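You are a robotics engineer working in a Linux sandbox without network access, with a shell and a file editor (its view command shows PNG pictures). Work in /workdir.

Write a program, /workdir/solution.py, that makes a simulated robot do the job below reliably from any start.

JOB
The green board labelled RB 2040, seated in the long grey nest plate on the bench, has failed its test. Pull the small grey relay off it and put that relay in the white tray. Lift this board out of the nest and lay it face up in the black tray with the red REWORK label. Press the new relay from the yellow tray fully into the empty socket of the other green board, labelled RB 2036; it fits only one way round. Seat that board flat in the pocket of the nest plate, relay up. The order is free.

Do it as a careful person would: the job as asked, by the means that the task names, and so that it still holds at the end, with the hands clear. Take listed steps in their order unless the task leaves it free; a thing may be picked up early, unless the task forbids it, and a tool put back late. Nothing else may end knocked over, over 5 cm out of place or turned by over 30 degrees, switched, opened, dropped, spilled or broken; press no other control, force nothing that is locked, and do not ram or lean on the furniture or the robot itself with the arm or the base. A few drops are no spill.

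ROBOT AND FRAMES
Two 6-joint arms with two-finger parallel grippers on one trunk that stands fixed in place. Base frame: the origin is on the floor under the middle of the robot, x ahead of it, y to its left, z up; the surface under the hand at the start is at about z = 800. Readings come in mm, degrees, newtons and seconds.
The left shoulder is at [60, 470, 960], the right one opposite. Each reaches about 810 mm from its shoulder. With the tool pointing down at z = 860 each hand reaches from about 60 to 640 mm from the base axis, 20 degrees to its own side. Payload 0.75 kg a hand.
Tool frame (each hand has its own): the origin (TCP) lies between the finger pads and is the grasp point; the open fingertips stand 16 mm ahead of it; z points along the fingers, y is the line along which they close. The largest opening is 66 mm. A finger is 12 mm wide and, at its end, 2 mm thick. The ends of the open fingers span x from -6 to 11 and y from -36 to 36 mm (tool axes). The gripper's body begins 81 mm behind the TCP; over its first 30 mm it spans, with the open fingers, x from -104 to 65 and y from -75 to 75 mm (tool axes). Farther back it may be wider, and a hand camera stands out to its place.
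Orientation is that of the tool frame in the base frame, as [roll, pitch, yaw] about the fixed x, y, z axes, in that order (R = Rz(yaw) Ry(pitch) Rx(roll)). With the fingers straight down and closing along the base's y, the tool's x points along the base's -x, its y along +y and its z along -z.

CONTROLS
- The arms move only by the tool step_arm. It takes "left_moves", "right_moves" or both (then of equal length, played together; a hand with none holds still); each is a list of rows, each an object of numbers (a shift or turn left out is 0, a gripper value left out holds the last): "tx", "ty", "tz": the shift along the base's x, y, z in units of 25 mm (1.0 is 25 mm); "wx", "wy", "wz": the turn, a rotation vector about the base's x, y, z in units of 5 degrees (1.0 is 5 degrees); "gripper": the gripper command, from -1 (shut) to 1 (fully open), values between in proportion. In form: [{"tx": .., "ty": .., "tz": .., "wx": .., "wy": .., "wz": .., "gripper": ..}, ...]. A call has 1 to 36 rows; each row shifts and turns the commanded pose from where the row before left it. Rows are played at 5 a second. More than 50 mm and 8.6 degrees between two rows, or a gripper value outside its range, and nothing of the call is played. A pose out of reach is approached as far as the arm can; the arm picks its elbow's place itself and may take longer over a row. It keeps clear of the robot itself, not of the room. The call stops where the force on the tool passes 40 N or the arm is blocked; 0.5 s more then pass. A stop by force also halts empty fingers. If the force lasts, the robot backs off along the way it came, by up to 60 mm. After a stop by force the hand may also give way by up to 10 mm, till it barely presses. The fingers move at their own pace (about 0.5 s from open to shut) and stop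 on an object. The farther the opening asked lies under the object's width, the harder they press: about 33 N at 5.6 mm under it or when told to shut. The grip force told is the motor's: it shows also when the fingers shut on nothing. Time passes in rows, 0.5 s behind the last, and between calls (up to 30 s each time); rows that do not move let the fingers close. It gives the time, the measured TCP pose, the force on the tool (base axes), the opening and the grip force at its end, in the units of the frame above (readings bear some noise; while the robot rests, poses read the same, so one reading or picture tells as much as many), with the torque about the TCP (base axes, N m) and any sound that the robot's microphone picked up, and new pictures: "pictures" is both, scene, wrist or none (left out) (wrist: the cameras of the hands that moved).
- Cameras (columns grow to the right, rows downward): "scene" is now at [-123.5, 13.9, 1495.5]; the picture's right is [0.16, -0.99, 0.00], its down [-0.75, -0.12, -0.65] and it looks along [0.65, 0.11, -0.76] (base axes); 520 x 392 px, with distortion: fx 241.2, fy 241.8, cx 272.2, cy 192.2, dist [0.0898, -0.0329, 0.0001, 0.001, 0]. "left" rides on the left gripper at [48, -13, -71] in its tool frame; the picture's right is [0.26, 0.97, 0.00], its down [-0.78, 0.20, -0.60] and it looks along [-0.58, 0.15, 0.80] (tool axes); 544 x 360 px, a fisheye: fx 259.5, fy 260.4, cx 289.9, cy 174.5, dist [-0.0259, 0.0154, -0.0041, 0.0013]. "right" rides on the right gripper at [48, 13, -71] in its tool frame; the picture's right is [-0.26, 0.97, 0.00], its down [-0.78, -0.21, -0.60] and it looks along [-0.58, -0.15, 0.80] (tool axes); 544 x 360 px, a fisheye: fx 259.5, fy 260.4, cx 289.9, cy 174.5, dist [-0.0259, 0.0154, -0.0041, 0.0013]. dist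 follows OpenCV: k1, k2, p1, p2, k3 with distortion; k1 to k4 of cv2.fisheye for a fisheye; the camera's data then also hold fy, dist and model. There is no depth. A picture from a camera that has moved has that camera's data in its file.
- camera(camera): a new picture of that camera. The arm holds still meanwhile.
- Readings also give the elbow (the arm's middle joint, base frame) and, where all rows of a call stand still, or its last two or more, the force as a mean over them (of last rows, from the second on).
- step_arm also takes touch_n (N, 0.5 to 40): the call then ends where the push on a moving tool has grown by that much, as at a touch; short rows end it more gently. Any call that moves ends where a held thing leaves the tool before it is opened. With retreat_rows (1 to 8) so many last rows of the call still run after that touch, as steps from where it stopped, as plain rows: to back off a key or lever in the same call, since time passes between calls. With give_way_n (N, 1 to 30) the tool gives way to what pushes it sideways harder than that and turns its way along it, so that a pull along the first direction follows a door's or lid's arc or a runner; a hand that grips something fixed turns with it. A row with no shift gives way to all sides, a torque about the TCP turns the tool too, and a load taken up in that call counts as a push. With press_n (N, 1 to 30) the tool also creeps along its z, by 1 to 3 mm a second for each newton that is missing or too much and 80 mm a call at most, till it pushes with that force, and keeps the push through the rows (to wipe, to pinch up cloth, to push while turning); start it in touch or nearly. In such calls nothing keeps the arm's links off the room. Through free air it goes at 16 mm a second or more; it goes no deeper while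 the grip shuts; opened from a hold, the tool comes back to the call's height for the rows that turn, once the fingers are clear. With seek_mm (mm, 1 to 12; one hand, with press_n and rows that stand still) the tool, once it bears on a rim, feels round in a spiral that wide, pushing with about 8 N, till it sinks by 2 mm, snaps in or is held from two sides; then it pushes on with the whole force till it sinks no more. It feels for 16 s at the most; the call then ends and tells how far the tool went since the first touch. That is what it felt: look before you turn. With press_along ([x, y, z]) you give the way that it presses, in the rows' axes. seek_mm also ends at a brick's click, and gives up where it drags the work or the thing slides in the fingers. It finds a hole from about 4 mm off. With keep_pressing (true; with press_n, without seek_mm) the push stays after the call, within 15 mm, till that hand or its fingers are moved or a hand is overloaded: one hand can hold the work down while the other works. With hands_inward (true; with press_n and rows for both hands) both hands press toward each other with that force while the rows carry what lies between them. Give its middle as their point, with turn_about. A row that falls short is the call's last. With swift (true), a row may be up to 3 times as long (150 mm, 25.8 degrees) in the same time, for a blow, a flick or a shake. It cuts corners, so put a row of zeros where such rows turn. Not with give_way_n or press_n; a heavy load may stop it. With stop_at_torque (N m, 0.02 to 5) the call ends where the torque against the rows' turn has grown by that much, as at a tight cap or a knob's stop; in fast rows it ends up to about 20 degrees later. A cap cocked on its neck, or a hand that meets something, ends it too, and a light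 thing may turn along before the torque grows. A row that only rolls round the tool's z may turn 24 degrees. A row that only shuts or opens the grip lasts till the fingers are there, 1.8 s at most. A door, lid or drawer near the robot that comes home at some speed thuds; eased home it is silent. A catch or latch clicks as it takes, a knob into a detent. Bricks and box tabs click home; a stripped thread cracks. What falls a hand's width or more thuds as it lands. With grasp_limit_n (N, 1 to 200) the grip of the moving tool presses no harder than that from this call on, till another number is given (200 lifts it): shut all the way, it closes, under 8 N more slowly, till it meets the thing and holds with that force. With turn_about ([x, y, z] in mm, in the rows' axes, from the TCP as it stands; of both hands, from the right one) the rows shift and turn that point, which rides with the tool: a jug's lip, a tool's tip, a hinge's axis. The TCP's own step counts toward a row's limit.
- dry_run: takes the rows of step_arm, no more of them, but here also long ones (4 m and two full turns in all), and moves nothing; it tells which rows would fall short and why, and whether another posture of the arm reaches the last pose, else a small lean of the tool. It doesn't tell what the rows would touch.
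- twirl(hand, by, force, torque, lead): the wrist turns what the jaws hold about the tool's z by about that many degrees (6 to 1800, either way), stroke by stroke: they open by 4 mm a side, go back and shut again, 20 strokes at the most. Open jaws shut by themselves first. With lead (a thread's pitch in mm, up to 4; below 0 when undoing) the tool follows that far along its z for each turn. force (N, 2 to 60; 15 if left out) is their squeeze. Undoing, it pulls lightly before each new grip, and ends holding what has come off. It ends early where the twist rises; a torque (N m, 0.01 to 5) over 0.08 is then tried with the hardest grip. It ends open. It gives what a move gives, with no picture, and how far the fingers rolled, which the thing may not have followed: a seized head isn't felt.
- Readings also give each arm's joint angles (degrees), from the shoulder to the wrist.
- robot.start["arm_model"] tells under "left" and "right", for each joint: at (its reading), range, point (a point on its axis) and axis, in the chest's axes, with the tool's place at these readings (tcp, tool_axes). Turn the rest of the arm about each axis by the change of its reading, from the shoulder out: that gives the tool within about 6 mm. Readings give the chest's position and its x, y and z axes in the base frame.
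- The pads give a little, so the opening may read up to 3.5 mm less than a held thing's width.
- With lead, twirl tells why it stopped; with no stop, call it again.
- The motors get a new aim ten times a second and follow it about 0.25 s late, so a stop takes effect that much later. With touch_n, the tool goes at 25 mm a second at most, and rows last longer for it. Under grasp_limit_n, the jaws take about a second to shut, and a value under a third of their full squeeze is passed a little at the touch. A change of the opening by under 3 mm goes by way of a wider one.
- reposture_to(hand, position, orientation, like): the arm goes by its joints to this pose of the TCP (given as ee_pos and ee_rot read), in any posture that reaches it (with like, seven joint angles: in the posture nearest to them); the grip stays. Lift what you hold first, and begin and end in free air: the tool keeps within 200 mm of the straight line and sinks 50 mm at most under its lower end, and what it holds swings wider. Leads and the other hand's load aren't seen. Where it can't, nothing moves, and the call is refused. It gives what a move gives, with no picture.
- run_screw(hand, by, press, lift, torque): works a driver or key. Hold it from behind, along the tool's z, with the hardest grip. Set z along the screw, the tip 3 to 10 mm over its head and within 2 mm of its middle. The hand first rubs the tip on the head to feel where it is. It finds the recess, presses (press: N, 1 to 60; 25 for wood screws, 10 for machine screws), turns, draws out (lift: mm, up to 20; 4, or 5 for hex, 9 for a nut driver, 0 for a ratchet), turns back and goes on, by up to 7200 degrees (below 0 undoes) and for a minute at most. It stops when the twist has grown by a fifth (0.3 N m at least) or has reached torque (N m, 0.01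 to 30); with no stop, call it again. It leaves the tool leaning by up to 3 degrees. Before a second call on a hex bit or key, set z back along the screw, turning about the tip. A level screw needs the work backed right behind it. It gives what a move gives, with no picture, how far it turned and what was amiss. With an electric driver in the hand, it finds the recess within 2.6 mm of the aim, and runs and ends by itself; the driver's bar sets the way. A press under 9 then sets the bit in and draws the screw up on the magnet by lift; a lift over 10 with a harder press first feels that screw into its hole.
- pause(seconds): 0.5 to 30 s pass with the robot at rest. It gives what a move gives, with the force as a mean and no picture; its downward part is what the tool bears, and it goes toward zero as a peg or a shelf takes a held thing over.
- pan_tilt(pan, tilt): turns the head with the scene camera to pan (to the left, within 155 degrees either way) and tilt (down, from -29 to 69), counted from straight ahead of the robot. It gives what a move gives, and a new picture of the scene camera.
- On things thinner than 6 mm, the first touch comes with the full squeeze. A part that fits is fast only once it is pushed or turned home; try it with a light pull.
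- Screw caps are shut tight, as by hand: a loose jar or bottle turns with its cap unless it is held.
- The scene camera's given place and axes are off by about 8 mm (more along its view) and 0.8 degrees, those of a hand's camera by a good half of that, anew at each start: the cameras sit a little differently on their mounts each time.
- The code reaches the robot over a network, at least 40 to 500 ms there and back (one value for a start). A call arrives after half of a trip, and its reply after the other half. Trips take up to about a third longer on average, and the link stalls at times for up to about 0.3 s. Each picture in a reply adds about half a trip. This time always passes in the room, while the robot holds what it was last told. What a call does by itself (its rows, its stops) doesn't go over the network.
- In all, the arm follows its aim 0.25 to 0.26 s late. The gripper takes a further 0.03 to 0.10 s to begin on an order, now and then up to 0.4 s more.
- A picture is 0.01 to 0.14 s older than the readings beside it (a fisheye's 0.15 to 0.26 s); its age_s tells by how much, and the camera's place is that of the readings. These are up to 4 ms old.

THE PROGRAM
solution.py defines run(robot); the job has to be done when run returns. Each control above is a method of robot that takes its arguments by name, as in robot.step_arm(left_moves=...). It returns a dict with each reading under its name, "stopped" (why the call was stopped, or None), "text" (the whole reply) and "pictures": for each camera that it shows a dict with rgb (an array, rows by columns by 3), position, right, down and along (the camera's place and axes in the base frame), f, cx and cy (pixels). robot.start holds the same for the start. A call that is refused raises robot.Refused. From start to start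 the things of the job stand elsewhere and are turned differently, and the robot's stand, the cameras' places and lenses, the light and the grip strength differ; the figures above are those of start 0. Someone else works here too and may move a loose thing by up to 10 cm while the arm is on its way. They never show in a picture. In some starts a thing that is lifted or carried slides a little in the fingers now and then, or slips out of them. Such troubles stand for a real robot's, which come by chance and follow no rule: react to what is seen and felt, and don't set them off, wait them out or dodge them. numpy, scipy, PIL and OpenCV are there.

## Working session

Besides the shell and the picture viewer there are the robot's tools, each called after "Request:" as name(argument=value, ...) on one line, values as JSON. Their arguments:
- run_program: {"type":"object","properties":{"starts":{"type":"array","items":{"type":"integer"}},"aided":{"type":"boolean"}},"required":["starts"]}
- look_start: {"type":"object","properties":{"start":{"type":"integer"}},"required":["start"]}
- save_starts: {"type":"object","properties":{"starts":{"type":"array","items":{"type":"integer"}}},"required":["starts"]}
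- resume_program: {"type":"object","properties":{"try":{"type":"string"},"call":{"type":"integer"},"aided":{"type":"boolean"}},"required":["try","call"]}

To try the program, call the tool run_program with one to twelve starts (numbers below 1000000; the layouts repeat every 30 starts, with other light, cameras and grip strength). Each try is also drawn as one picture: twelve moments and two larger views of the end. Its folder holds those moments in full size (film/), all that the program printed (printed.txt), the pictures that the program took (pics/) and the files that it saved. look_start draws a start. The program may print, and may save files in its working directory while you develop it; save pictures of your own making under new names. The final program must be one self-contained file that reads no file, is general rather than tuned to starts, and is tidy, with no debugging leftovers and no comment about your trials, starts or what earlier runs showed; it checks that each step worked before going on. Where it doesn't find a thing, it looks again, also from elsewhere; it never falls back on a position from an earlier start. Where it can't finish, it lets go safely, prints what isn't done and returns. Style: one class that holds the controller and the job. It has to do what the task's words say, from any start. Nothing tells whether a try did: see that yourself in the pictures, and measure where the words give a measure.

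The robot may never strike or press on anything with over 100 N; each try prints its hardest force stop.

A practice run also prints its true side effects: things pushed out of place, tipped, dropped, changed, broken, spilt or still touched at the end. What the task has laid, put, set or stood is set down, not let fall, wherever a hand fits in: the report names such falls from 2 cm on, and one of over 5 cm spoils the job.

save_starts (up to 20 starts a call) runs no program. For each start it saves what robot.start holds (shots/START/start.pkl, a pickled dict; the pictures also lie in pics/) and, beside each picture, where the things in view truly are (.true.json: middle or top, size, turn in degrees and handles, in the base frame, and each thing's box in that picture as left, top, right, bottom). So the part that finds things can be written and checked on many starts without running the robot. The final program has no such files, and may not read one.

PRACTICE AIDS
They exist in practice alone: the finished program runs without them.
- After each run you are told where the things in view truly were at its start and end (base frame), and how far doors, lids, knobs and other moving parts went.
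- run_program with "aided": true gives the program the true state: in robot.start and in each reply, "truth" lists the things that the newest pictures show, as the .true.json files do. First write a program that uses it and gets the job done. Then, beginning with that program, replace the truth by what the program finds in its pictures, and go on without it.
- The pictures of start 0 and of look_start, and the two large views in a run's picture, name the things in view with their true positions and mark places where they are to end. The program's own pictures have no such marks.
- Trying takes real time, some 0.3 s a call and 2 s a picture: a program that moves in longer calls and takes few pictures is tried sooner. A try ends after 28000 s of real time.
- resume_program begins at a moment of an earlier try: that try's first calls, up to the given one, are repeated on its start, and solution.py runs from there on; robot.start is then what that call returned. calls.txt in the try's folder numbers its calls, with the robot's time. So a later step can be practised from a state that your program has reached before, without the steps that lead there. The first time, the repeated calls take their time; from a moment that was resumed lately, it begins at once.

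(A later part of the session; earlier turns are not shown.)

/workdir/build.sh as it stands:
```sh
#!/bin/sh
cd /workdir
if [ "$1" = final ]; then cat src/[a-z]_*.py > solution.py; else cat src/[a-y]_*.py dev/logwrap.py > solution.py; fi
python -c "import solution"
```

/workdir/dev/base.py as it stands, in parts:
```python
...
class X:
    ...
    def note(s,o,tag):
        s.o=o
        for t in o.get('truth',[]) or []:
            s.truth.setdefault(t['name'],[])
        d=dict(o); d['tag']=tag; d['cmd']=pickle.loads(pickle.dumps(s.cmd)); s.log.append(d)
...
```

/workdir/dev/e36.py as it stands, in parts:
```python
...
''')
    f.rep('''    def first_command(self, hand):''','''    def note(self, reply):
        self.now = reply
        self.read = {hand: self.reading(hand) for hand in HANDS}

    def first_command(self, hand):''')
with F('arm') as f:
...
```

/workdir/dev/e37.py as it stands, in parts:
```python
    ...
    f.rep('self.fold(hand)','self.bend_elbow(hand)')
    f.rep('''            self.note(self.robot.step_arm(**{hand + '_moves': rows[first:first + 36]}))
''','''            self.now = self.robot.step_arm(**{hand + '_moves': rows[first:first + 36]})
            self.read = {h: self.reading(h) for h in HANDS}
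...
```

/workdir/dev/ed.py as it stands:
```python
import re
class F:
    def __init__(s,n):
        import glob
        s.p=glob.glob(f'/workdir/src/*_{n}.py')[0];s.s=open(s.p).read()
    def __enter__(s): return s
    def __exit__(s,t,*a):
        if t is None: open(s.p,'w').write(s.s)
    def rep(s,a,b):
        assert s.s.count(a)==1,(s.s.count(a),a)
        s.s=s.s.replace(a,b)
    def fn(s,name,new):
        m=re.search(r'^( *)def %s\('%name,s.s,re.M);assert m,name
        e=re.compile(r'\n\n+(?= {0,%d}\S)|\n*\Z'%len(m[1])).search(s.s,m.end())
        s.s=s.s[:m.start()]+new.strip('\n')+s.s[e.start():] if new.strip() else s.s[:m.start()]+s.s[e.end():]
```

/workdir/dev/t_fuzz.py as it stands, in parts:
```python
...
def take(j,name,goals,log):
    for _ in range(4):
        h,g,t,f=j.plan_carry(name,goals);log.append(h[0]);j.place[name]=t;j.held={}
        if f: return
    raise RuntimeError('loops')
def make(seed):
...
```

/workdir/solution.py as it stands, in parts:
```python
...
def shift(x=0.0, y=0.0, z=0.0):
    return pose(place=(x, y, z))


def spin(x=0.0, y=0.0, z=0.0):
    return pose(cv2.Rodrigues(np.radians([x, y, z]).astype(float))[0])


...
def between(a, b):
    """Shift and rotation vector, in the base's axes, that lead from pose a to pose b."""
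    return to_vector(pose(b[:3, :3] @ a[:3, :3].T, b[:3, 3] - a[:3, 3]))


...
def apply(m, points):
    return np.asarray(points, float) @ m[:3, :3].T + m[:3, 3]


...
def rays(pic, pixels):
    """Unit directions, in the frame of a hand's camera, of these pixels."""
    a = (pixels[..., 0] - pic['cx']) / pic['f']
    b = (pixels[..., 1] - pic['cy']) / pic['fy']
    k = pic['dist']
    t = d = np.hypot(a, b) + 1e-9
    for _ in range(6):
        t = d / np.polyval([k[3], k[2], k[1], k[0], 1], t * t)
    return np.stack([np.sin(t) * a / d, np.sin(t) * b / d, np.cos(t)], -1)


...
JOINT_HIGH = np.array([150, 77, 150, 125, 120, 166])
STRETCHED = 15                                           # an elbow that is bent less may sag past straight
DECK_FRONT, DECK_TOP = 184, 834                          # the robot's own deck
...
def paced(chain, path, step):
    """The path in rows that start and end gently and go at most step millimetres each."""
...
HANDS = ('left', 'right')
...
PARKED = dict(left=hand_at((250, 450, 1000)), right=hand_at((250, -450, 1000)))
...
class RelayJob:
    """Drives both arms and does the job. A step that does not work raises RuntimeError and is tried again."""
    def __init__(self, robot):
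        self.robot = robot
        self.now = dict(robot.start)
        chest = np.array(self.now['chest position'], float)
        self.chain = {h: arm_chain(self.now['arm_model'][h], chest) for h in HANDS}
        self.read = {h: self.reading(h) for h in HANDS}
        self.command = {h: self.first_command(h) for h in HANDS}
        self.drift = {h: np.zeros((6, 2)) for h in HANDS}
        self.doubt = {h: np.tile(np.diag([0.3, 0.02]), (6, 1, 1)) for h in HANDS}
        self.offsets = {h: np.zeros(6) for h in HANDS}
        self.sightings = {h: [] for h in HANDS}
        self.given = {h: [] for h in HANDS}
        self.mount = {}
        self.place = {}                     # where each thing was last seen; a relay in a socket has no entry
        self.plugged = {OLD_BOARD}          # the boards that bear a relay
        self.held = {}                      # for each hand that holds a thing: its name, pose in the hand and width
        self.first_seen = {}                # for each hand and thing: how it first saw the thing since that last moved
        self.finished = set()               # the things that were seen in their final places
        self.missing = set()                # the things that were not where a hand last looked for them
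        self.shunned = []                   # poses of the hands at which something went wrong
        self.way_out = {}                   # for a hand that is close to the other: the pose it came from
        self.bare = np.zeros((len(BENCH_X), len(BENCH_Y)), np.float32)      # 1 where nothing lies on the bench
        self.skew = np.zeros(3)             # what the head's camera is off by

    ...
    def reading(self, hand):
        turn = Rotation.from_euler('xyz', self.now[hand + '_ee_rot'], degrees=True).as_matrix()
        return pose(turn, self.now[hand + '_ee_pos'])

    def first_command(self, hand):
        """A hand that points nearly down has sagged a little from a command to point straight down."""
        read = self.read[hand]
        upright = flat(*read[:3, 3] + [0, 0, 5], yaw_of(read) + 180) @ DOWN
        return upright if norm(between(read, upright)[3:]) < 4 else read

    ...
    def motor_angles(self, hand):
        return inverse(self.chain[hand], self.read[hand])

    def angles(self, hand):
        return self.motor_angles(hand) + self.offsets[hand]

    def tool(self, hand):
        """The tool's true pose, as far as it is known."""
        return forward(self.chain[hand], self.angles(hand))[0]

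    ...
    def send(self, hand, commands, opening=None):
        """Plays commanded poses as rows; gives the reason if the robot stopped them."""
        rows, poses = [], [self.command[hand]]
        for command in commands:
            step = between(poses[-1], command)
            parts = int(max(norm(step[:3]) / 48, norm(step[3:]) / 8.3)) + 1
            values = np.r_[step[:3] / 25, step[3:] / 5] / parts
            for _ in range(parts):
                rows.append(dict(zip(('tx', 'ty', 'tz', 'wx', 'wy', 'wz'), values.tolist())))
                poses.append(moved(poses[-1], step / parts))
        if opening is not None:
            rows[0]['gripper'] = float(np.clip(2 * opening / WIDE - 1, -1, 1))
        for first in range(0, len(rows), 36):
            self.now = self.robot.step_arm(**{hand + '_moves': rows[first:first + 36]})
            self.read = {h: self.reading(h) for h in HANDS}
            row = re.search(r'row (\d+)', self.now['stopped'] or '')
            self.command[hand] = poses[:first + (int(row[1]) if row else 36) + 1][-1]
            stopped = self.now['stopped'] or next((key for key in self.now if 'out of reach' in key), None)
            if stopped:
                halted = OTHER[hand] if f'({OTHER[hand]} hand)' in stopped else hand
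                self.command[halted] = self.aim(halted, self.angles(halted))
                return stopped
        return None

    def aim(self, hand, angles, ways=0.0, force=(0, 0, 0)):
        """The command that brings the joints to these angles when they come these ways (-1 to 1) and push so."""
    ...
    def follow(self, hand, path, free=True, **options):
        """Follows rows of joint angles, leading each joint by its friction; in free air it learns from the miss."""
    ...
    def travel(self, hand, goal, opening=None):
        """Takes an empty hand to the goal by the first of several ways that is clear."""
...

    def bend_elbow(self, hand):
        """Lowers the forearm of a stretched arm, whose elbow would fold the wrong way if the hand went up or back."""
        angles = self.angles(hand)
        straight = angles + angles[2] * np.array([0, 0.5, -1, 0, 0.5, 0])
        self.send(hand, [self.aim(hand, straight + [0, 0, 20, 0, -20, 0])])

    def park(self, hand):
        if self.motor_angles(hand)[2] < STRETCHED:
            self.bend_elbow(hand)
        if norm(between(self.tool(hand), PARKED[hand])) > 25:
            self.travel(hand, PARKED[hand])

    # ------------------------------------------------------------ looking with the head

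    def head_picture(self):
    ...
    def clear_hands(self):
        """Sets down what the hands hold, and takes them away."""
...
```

```bash
cd /workdir && cat runs/038_start100/dbg.txt | cut -c1-150
```

```text
in 4.9 1015.3 [58.3, 2.0, 120.8] 603.8 None []
out 6.5 996.3 [57.7, 7.4, 117.9] 605.5 None []
out 8.0 996.6 [57.6, 7.6, 117.9] 605.5 None ['row 3 (row 3: the arm is stretched; short by 3.0 mm and 0.0 degrees)']
out 9.6 996.8 [57.6, 7.7, 117.8] 605.5 None []
out 10.8 997.2 [57.5, 7.7, 117.8] 605.5 None ['row 1 (row 1: the arm is stretched; short by 4.0 mm and 0.0 degrees)']
rest 13.7 997.8 [57.4, 7.8, 117.8] 605.6 None []
down 16.7 996.6 [59.3, 4.0, 117.7] 604.7 None []
down 19.6 979.5 [61.1, 4.1, 116.1] 604.6 None []
down 22.6 956.2 [63.1, 4.8, 113.8] 604.9 None []
down 25.5 936.1 [65.6, 3.6, 112.4] 604.1 None []
rest 28.5 935.6 [65.6, 3.9, 112.2] 604.6 None []
up 31.4 938.3 [65.4, 3.8, 113.9] 604.5 None []
up 34.4 955.8 [62.6, 6.0, 114.5] 605.3 None []
up 37.4 974.9 [57.7, 12.0, 113.6] 605.9 None []
up 40.3 992.7 [55.9, 11.9, 115.4] 605.6 None []
far out 41.5 993.4 [55.9, 11.9, 115.5] 605.7 None ['row 1 (row 1: the arm is stretched; short by 31.0 mm and 0.0 degrees)']
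rest 44.4 994.9 [55.7, 11.8, 115.5] 605.9 None []
down 47.4 973.5 [54.9, 17.7, 109.0] 604.7 None []
down 50.4 943.0 [56.4, 20.9, 103.7] 603.7 None []
in 52.0 918.0 [52.8, 32.7, 97.7] 595.1 None []
in 53.5 916.5 [48.6, 40.9, 93.6] 585.7 None []
in 55.1 914.7 [45.7, 46.7, 90.7] 576.8 None []
in 56.6 913.6 [43.0, 51.9, 88.1] 568.0 None []
```

```bash
cd /workdir/dev && cat > e38.py <<'EOF'
from ed import *
with F('ctrl') as f:
    f.fn('bend_elbow','''
    def bend_elbow(self, hand):
        """Draws a stretched arm straight and eases it in again, as its elbow may have sagged to the wrong side."""
        waist, shoulder, elbow = self.motor_angles(hand)[:3]
        arm = spin(z=waist) @ spin(y=shoulder + elbow / 2)
        for stroke, rows in ((0, 0, 15), 1), ((-50, 0, 0), 25), ((50, 0, -6), 15):
            steps = np.linspace((0, 0, 0), apply(arm, stroke), rows + 1)[1:]
            self.send(hand, [shift(*step) @ self.command[hand] for step in steps])
''')
    f.rep('''        if self.motor_angles(hand)[2] < STRETCHED:
            self.bend_elbow(hand)
''','''        for _ in range(4):
            if self.now[hand + '_joint angles'][3] < STRETCHED:
                self.bend_elbow(hand)
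''')
with F('arm') as f:
    f.rep('''STRETCHED = 15                                           # an elbow that is bent less may sag past straight''',
          '''STRETCHED = 18                                           # the reading of an elbow that is all but straight''')
EOF
python e38.py && cd .. && cat src/[a-y]_*.py > solution.py && cat >> solution.py <<'EOF'


def run(robot):
    j=RelayJob(robot);send=j.send;out=open('dbg.txt','w');h='right'
    def spy(hand,*a,**k):
        o=send(hand,*a,**k);print(hand,j.now[hand+'_ee_pos'],j.now[hand+'_joint angles'][1:6:2],(o or '')[:30],file=out,flush=True);return o
    j.send=spy
    def stroke(v,n):
        waist, shoulder, elbow = j.motor_angles(h)[:3]
        arm = spin(z=waist) @ spin(y=shoulder + elbow / 2)
        j.send(h,[shift(*s)@j.command[h] for s in np.linspace((0,0,0),apply(arm,v),n+1)[1:]])
    def clear():
        print('park',file=out);j.clear_hands();print('miss',np.round(between(PARKED[h],j.tool(h)),1),file=out)
    clear()
    for v,n in (((-40,0,-8),1),((0,0,-20),1),((-45,0,-4),2)):
        a=np.array([57,69-12,24,0,180-69-12,57.])
        j.follow(h,paced(j.chain[h],np.linspace(j.angles(h),a,81),35),free=False)
        stroke((0,0,40),1)
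        stroke(v,n)
        clear()
EOF
```

```text
(no output)
```

Request:
run_program(starts=[100], aided=true)

```text
start 100: the program ran to its end; ended at 87 s after 20 calls; force stops 0; side effects: none; picture: runs/039_start100/film.png
truly, at the start (base frame, mm): relay board middle [500.0, 129.0, 816.0], turned 90.0 degrees; plug-in relay middle [496.0, 147.0, 820.0], turned 90.0 degrees; weighing tray middle [296.0, 128.0, 817.0], turned 170.0 degrees; rework tray top [330.0, -91.0, 804.0], turned 90.0 degrees; empty-socket board middle [263.0, 380.0, 806.0], turned -89.0 degrees; grey nest pocket top [500.0, 129.0, 809.0], turned 90.0 degrees; rework tray middle [330.0, -91.0, 811.0], turned 90.0 degrees; nest plate middle [500.0, 99.0, 812.0], turned 90.0 degrees; relay tray middle [430.0, 409.0, 809.0], turned 90.0 degrees; plug-in relay middle [445.0, 384.0, 810.0], turned 90.0 degrees; start button middle [555.0, 547.0, 860.0], slid to -0.0 (shut 0.0, open 4.0); emergency stop button middle [620.0, 555.0, 878.0], slid to 0.0 (shut 0.0, open 8.0); mode dial middle [580.0, 680.0, 864.0], turned to 0.0 degrees (shut 0.0, open 120.0)
truly, at the end (base frame, mm): relay board middle [500.0, 129.0, 816.0], turned 90.0 degrees; plug-in relay middle [496.0, 147.0, 820.0], turned 90.0 degrees; weighing tray middle [296.0, 128.0, 817.0], turned 170.0 degrees; rework tray top [330.0, -91.0, 804.0], turned 90.0 degrees; empty-socket board middle [263.0, 380.0, 806.0], turned -89.0 degrees; grey nest pocket top [500.0, 129.0, 809.0], turned 90.0 degrees; relay tray middle [430.0, 409.0, 809.0], turned 90.0 degrees; plug-in relay middle [445.0, 384.0, 810.0], turned 90.0 degrees; lid valve lever middle [552.0, -445.0, 896.0], turned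 to -25.0 degrees (shut -25.0, open 25.0); start button middle [555.0, 547.0, 860.0], slid to -0.0 (shut 0.0, open 4.0); tool drawer middle [408.0, -410.0, 617.0], slid to 0.0 (shut 0.0, open 380.0); emergency stop button middle [620.0, 555.0, 878.0], slid to 0.0 (shut 0.0, open 8.0); rework tray middle [330.0, -91.0, 811.0], turned 90.0 degrees; mode dial middle [580.0, 680.0, 864.0], turned to 0.0 degrees (shut 0.0, open 120.0)
truly, parts that move: start button slides from 0 (shut) to 4 (open) mm: -0 at the start, -0 to -0 on the way, -0 at the end; emergency stop button slides from 0 (shut) to 8 (open) mm: 0 at the start, 0 to 0 on the way, 0 at the end; mode dial turns from 0 (shut) to 120 (open) degrees: 0 at the start, 0 to 0 on the way, 0 at the end; lid valve lever turns from -25 (shut) to 25 (open) degrees: -25 at the start, -25 to -25 on the way, -25 at the end; tool drawer slides from 0 (shut) to 380 (open) mm: 0 at the start, 0 to 0 on the way, 0 at the end
```

```bash
cd /workdir && cat runs/039_start100/dbg.txt | cut -c1-150
```

```text
park
left [253.5, 449.6, 1014.9] [-31.4, 127.6, 83.3] 
right [353.9, -9.5, 1001.2] [56.3, 9.2, 117.1] right hand out of reach, appro
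right [344.4, -24.4, 1035.3] [51.5, 11.9, 119.9] right hand out of reach, appro
right [350.6, -14.8, 1015.8] [58.8, 1.0, 122.2] 
right [355.1, -7.4, 992.4] [57.9, 8.0, 117.3] right hand out of reach, appro
right [344.3, -24.3, 1034.6] [51.6, 11.8, 120.0] 
right [351.5, -12.2, 991.7] [47.6, 28.3, 107.0] 
right [252.8, -452.0, 1031.9] [-32.0, 124.8, 86.5] 
miss [-0.6 -2.  15.9  1.1 -0.7 -0.1]
right [351.4, 0.5, 965.6] [45.1, 38.1, 96.5] 
right [358.8, 12.7, 976.1] [54.9, 17.3, 107.1] right hand out of reach, appro
right [349.7, -1.9, 999.2] [47.7, 26.6, 105.8] 
park
right [263.4, -455.0, 1018.5] [-28.4, 124.9, 84.6] 
miss [10.  -5.   2.5  0.1  1.1  0.3]
right [348.4, 0.0, 974.5] [45.1, 36.4, 98.4] 
right [354.8, 11.0, 985.2] [54.4, 16.4, 108.5] right hand out of reach, appro
right [346.6, -2.3, 963.4] [44.5, 39.5, 96.8] 
park
right [269.2, -457.9, 1005.6] [-26.9, 126.3, 81.7] 
miss [ 15.8  -7.9 -10.4  -0.4   1.1   0.5]
right [342.7, -6.1, 974.9] [45.0, 36.5, 100.7] 
right [349.3, 5.0, 990.3] [54.7, 14.8, 111.7] right hand out of reach, appro
right [341.1, -8.6, 1010.7] [49.9, 20.0, 112.8] 
park
right [276.1, -453.6, 992.0] [-24.6, 127.3, 78.8] 
miss [ 22.7  -3.6 -24.    0.2   1.5   0.3]
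```

```bash
cd /workdir/dev && cat > e39.py <<'EOF'
from ed import *
with F('ctrl') as f:
    f.fn('bend_elbow','''
    def bend_elbow(self, hand):
        """Draws a stretched arm straight and eases it in again, as its elbow may have sagged to the wrong side."""
        for stroke, rows in ((0, 0, 15), 1), ((-50, 0, 0), 25), ((30, 0, 0), 15), ((20, 0, -9), 10):
            waist, shoulder, elbow = self.motor_angles(hand)[:3]
            steps = np.linspace(0, apply(spin(z=waist) @ spin(y=shoulder + elbow / 2), stroke), rows + 1)
            self.send(hand, [shift(*step) @ self.command[hand] for step in steps[1:]])

    def restate_command(self, hand):
        """Sets the commanded pose outright, since rows only shift it and a stop leaves it in doubt."""
        command = self.command[hand]
        turn = Rotation.from_matrix(command[:3, :3]).as_euler('xyz', degrees=True)
        self.halted.remove(hand)
        self.note(self.robot.reposture_to(hand=hand, position=command[:3, 3].tolist(), orientation=turn.tolist(),
                                          like=self.now[hand + '_joint angles']))
''')
    f.rep('''        for _ in range(4):
            if self.now[hand''','''        for _ in range(6):
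            if self.now[hand''')
    f.rep('''            self.travel(hand, PARKED[hand])
''','''            self.travel(hand, PARKED[hand])
        if hand in self.halted:
            self.restate_command(hand)
''')
    f.rep('''                self.command[halted] = self.aim(halted, self.angles(halted))
''','''                self.command[halted] = self.aim(halted, self.angles(halted))
                self.halted.add(halted)
''')
    f.rep('''            self.now = self.robot.step_arm(**{hand + '_moves': rows[first:first + 36]})
            self.read = {h: self.reading(h) for h in HANDS}
''','''            self.note(self.robot.step_arm(**{hand + '_moves': rows[first:first + 36]}))
''')
    f.rep('''    def first_command(self, hand):''','''    def note(self, reply):
        self.now = reply
        self.read = {hand: self.reading(hand) for hand in HANDS}

    def first_command(self, hand):''')
    f.rep('''        self.mount = {}
''','''        self.mount = {}
        self.halted = set()                 # the hands that the robot has stopped since they were last parked
''')
EOF
python e39.py && cd .. && sed -n '/^def run/,$p' solution.py > /tmp/run.txt && cat src/[a-y]_*.py > solution.py && cat >> solution.py <<'EOF'


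def run(robot):
    j=RelayJob(robot);note=j.note;out=open('dbg.txt','w');h='right'
    def spy(o):
        note(o);print(o['t'],o[h+'_ee_pos'],o[h+'_joint angles'][1:6:2],o['stopped'],[v[:8] for k,v in o.items() if 'reach' in k],file=out,flush=True)
    j.note=spy
    def stroke(v,n):
        waist, shoulder, elbow = j.motor_angles(h)[:3]
        arm = spin(z=waist) @ spin(y=shoulder + elbow / 2)
        j.send(h,[shift(*s)@j.command[h] for s in np.linspace((0,0,0),apply(arm,v),n+1)[1:]])
    def clear():
        print('park',file=out);j.clear_hands();print('miss',np.round(between(PARKED[h],j.tool(h)),1),np.round(between(j.command[h],j.read[h]),1),file=out)
    clear()
    for v,n in (((50,0,-6),15),((0,0,-6),1),((-15,0,-4),2)):
        a=np.array([57,69-12,24,0,180-69-12,57.]);j.drift[h][:]=0
        j.follow(h,paced(j.chain[h],np.linspace(j.angles(h),a,81),35),free=False)
        stroke((0,0,40),1);stroke((-50,0,3),25)
        stroke(v,n)
        clear()
EOF
```

```text
(no output)
```

Request:
run_program(starts=[100], aided=true)

```text
start 100: the program ran to its end; ended at 95 s after 26 calls; force stops 0; side effects: none; picture: runs/040_start100/film.png
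truly, at the start (base frame, mm): relay board middle [500.0, 129.0, 816.0], turned 90.0 degrees; plug-in relay middle [496.0, 147.0, 820.0], turned 90.0 degrees; weighing tray middle [296.0, 128.0, 817.0], turned 170.0 degrees; rework tray top [330.0, -91.0, 804.0], turned 90.0 degrees; empty-socket board middle [263.0, 380.0, 806.0], turned -89.0 degrees; grey nest pocket top [500.0, 129.0, 809.0], turned 90.0 degrees; rework tray middle [330.0, -91.0, 811.0], turned 90.0 degrees; nest plate middle [500.0, 99.0, 812.0], turned 90.0 degrees; relay tray middle [430.0, 409.0, 809.0], turned 90.0 degrees; plug-in relay middle [445.0, 384.0, 810.0], turned 90.0 degrees; start button middle [555.0, 547.0, 860.0], slid to -0.0 (shut 0.0, open 4.0); emergency stop button middle [620.0, 555.0, 878.0], slid to 0.0 (shut 0.0, open 8.0); mode dial middle [580.0, 680.0, 864.0], turned to 0.0 degrees (shut 0.0, open 120.0)
truly, at the end (base frame, mm): relay board middle [500.0, 129.0, 816.0], turned 90.0 degrees; plug-in relay middle [496.0, 147.0, 820.0], turned 90.0 degrees; weighing tray middle [296.0, 128.0, 817.0], turned 170.0 degrees; rework tray top [330.0, -91.0, 804.0], turned 90.0 degrees; empty-socket board middle [263.0, 380.0, 806.0], turned -89.0 degrees; grey nest pocket top [500.0, 129.0, 809.0], turned 90.0 degrees; relay tray middle [430.0, 409.0, 809.0], turned 90.0 degrees; plug-in relay middle [445.0, 384.0, 810.0], turned 90.0 degrees; lid valve lever middle [552.0, -445.0, 896.0], turned to -25.0 degrees (shut -25.0, open 25.0); start button middle [555.0, 547.0, 860.0], slid to -0.0 (shut 0.0, open 4.0); emergency stop button middle [620.0, 555.0, 878.0], slid to 0.0 (shut 0.0, open 8.0); rework tray middle [330.0, -91.0, 811.0], turned 90.0 degrees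; mode dial middle [580.0, 680.0, 864.0], turned to 0.0 degrees (shut 0.0, open 120.0); tool drawer middle [408.0, -410.0, 617.0], slid to 0.0 (shut 0.0, open 380.0)
truly, parts that move: start button slides from 0 (shut) to 4 (open) mm: -0 at the start, -0 to -0 on the way, -0 at the end; emergency stop button slides from 0 (shut) to 8 (open) mm: 0 at the start, 0 to 0 on the way, 0 at the end; mode dial turns from 0 (shut) to 120 (open) degrees: 0 at the start, 0 to 0 on the way, 0 at the end; lid valve lever turns from -25 (shut) to 25 (open) degrees: -25 at the start, -25 to -25 on the way, -25 at the end; tool drawer slides from 0 (shut) to 380 (open) mm: 0 at the start, 0 to 0 on the way, 0 at the end; acrylic lid turns from 0 (shut) to 80 (open) degrees: -0 at the start, -0 to -0 on the way, -0 at the end
```

```bash
cd /workdir && cat runs/040_start100/dbg.txt | cut -c1-150
```

```text
park
3.4 [353.9, -9.5, 1001.1] [56.4, 9.2, 117.1] None []
4.5 [353.9, -9.5, 1001.2] [56.3, 9.3, 117.1] None ['row 1 (r']
10.3 [344.3, -24.5, 1034.0] [51.5, 12.1, 119.9] None ['row 24 (']
14.2 [349.4, -16.6, 1029.0] [49.1, 18.0, 114.1] None []
17.2 [350.1, -15.1, 988.7] [45.8, 32.4, 104.9] None []
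25.4 [253.2, -452.9, 1035.2] [-32.2, 124.3, 87.0] None []
26.6 [253.5, -450.2, 1021.3] [-31.8, 126.6, 84.3] None []
miss [ 0.1 -0.2  5.3  0.3 -0.9  0.3] [-0.9 -0.3  1.5  0.2 -0.1  0.3]
33.7 [360.6, -5.5, 969.5] [46.2, 35.3, 98.8] None []
35.0 [366.9, 3.9, 977.3] [55.1, 16.5, 108.5] None ['row 1 (r']
38.0 [364.8, 0.4, 981.4] [56.2, 13.6, 111.2] None ['row 10 (']
42.0 [370.7, 8.2, 934.1] [54.2, 26.9, 100.1] None []
park
50.1 [254.1, -451.7, 1028.2] [-31.4, 125.1, 86.0] None []
51.3 [253.9, -451.8, 1028.1] [-31.5, 125.1, 86.0] None []
52.5 [254.0, -450.0, 1020.9] [-31.5, 126.5, 84.3] None []
miss [ 0.6  0.   4.9  0.2 -0.7 -0.1] [-0.4 -0.   1.1  0.1  0.1 -0.1]
59.7 [361.0, -5.8, 969.4] [46.1, 35.4, 98.7] None []
61.0 [367.2, 3.7, 977.9] [54.7, 17.3, 108.0] None ['row 1 (r']
63.5 [366.0, 1.5, 987.6] [55.8, 13.2, 110.9] None ['row 8 (r']
64.7 [362.5, -3.8, 974.0] [49.5, 28.1, 103.6] None []
park
72.9 [252.6, -452.0, 1018.4] [-31.1, 126.8, 84.7] None []
74.0 [253.2, -450.5, 1018.0] [-31.1, 126.8, 84.4] None []
miss [-0.2 -0.5  2.   0.   0.1 -0.1] [-1.2 -0.5 -1.8 -0.1  0.9 -0.1]
81.3 [359.9, -5.8, 971.3] [46.0, 35.4, 99.0] None []
82.6 [366.3, 4.3, 977.8] [55.3, 16.1, 108.7] None ['row 1 (r']
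85.1 [365.2, 2.2, 977.5] [57.5, 11.7, 111.8] None ['row 8 (r']
86.5 [360.3, -6.2, 988.5] [50.9, 22.6, 108.1] None []
park
94.0 [254.2, -453.2, 1028.4] [-31.6, 125.1, 85.9] None []
95.2 [254.4, -450.4, 1021.3] [-31.6, 126.5, 84.2] None []
miss [ 1.  -0.4  5.3  0.2 -0.9  0. ] [-0.4 -0.4  1.5  0.1  0.   0. ]
```

```bash
cd /workdir && ./build.sh && awk 'length>120' src/*.py; cp -r src old/src_041
```

```text
(no output)
```

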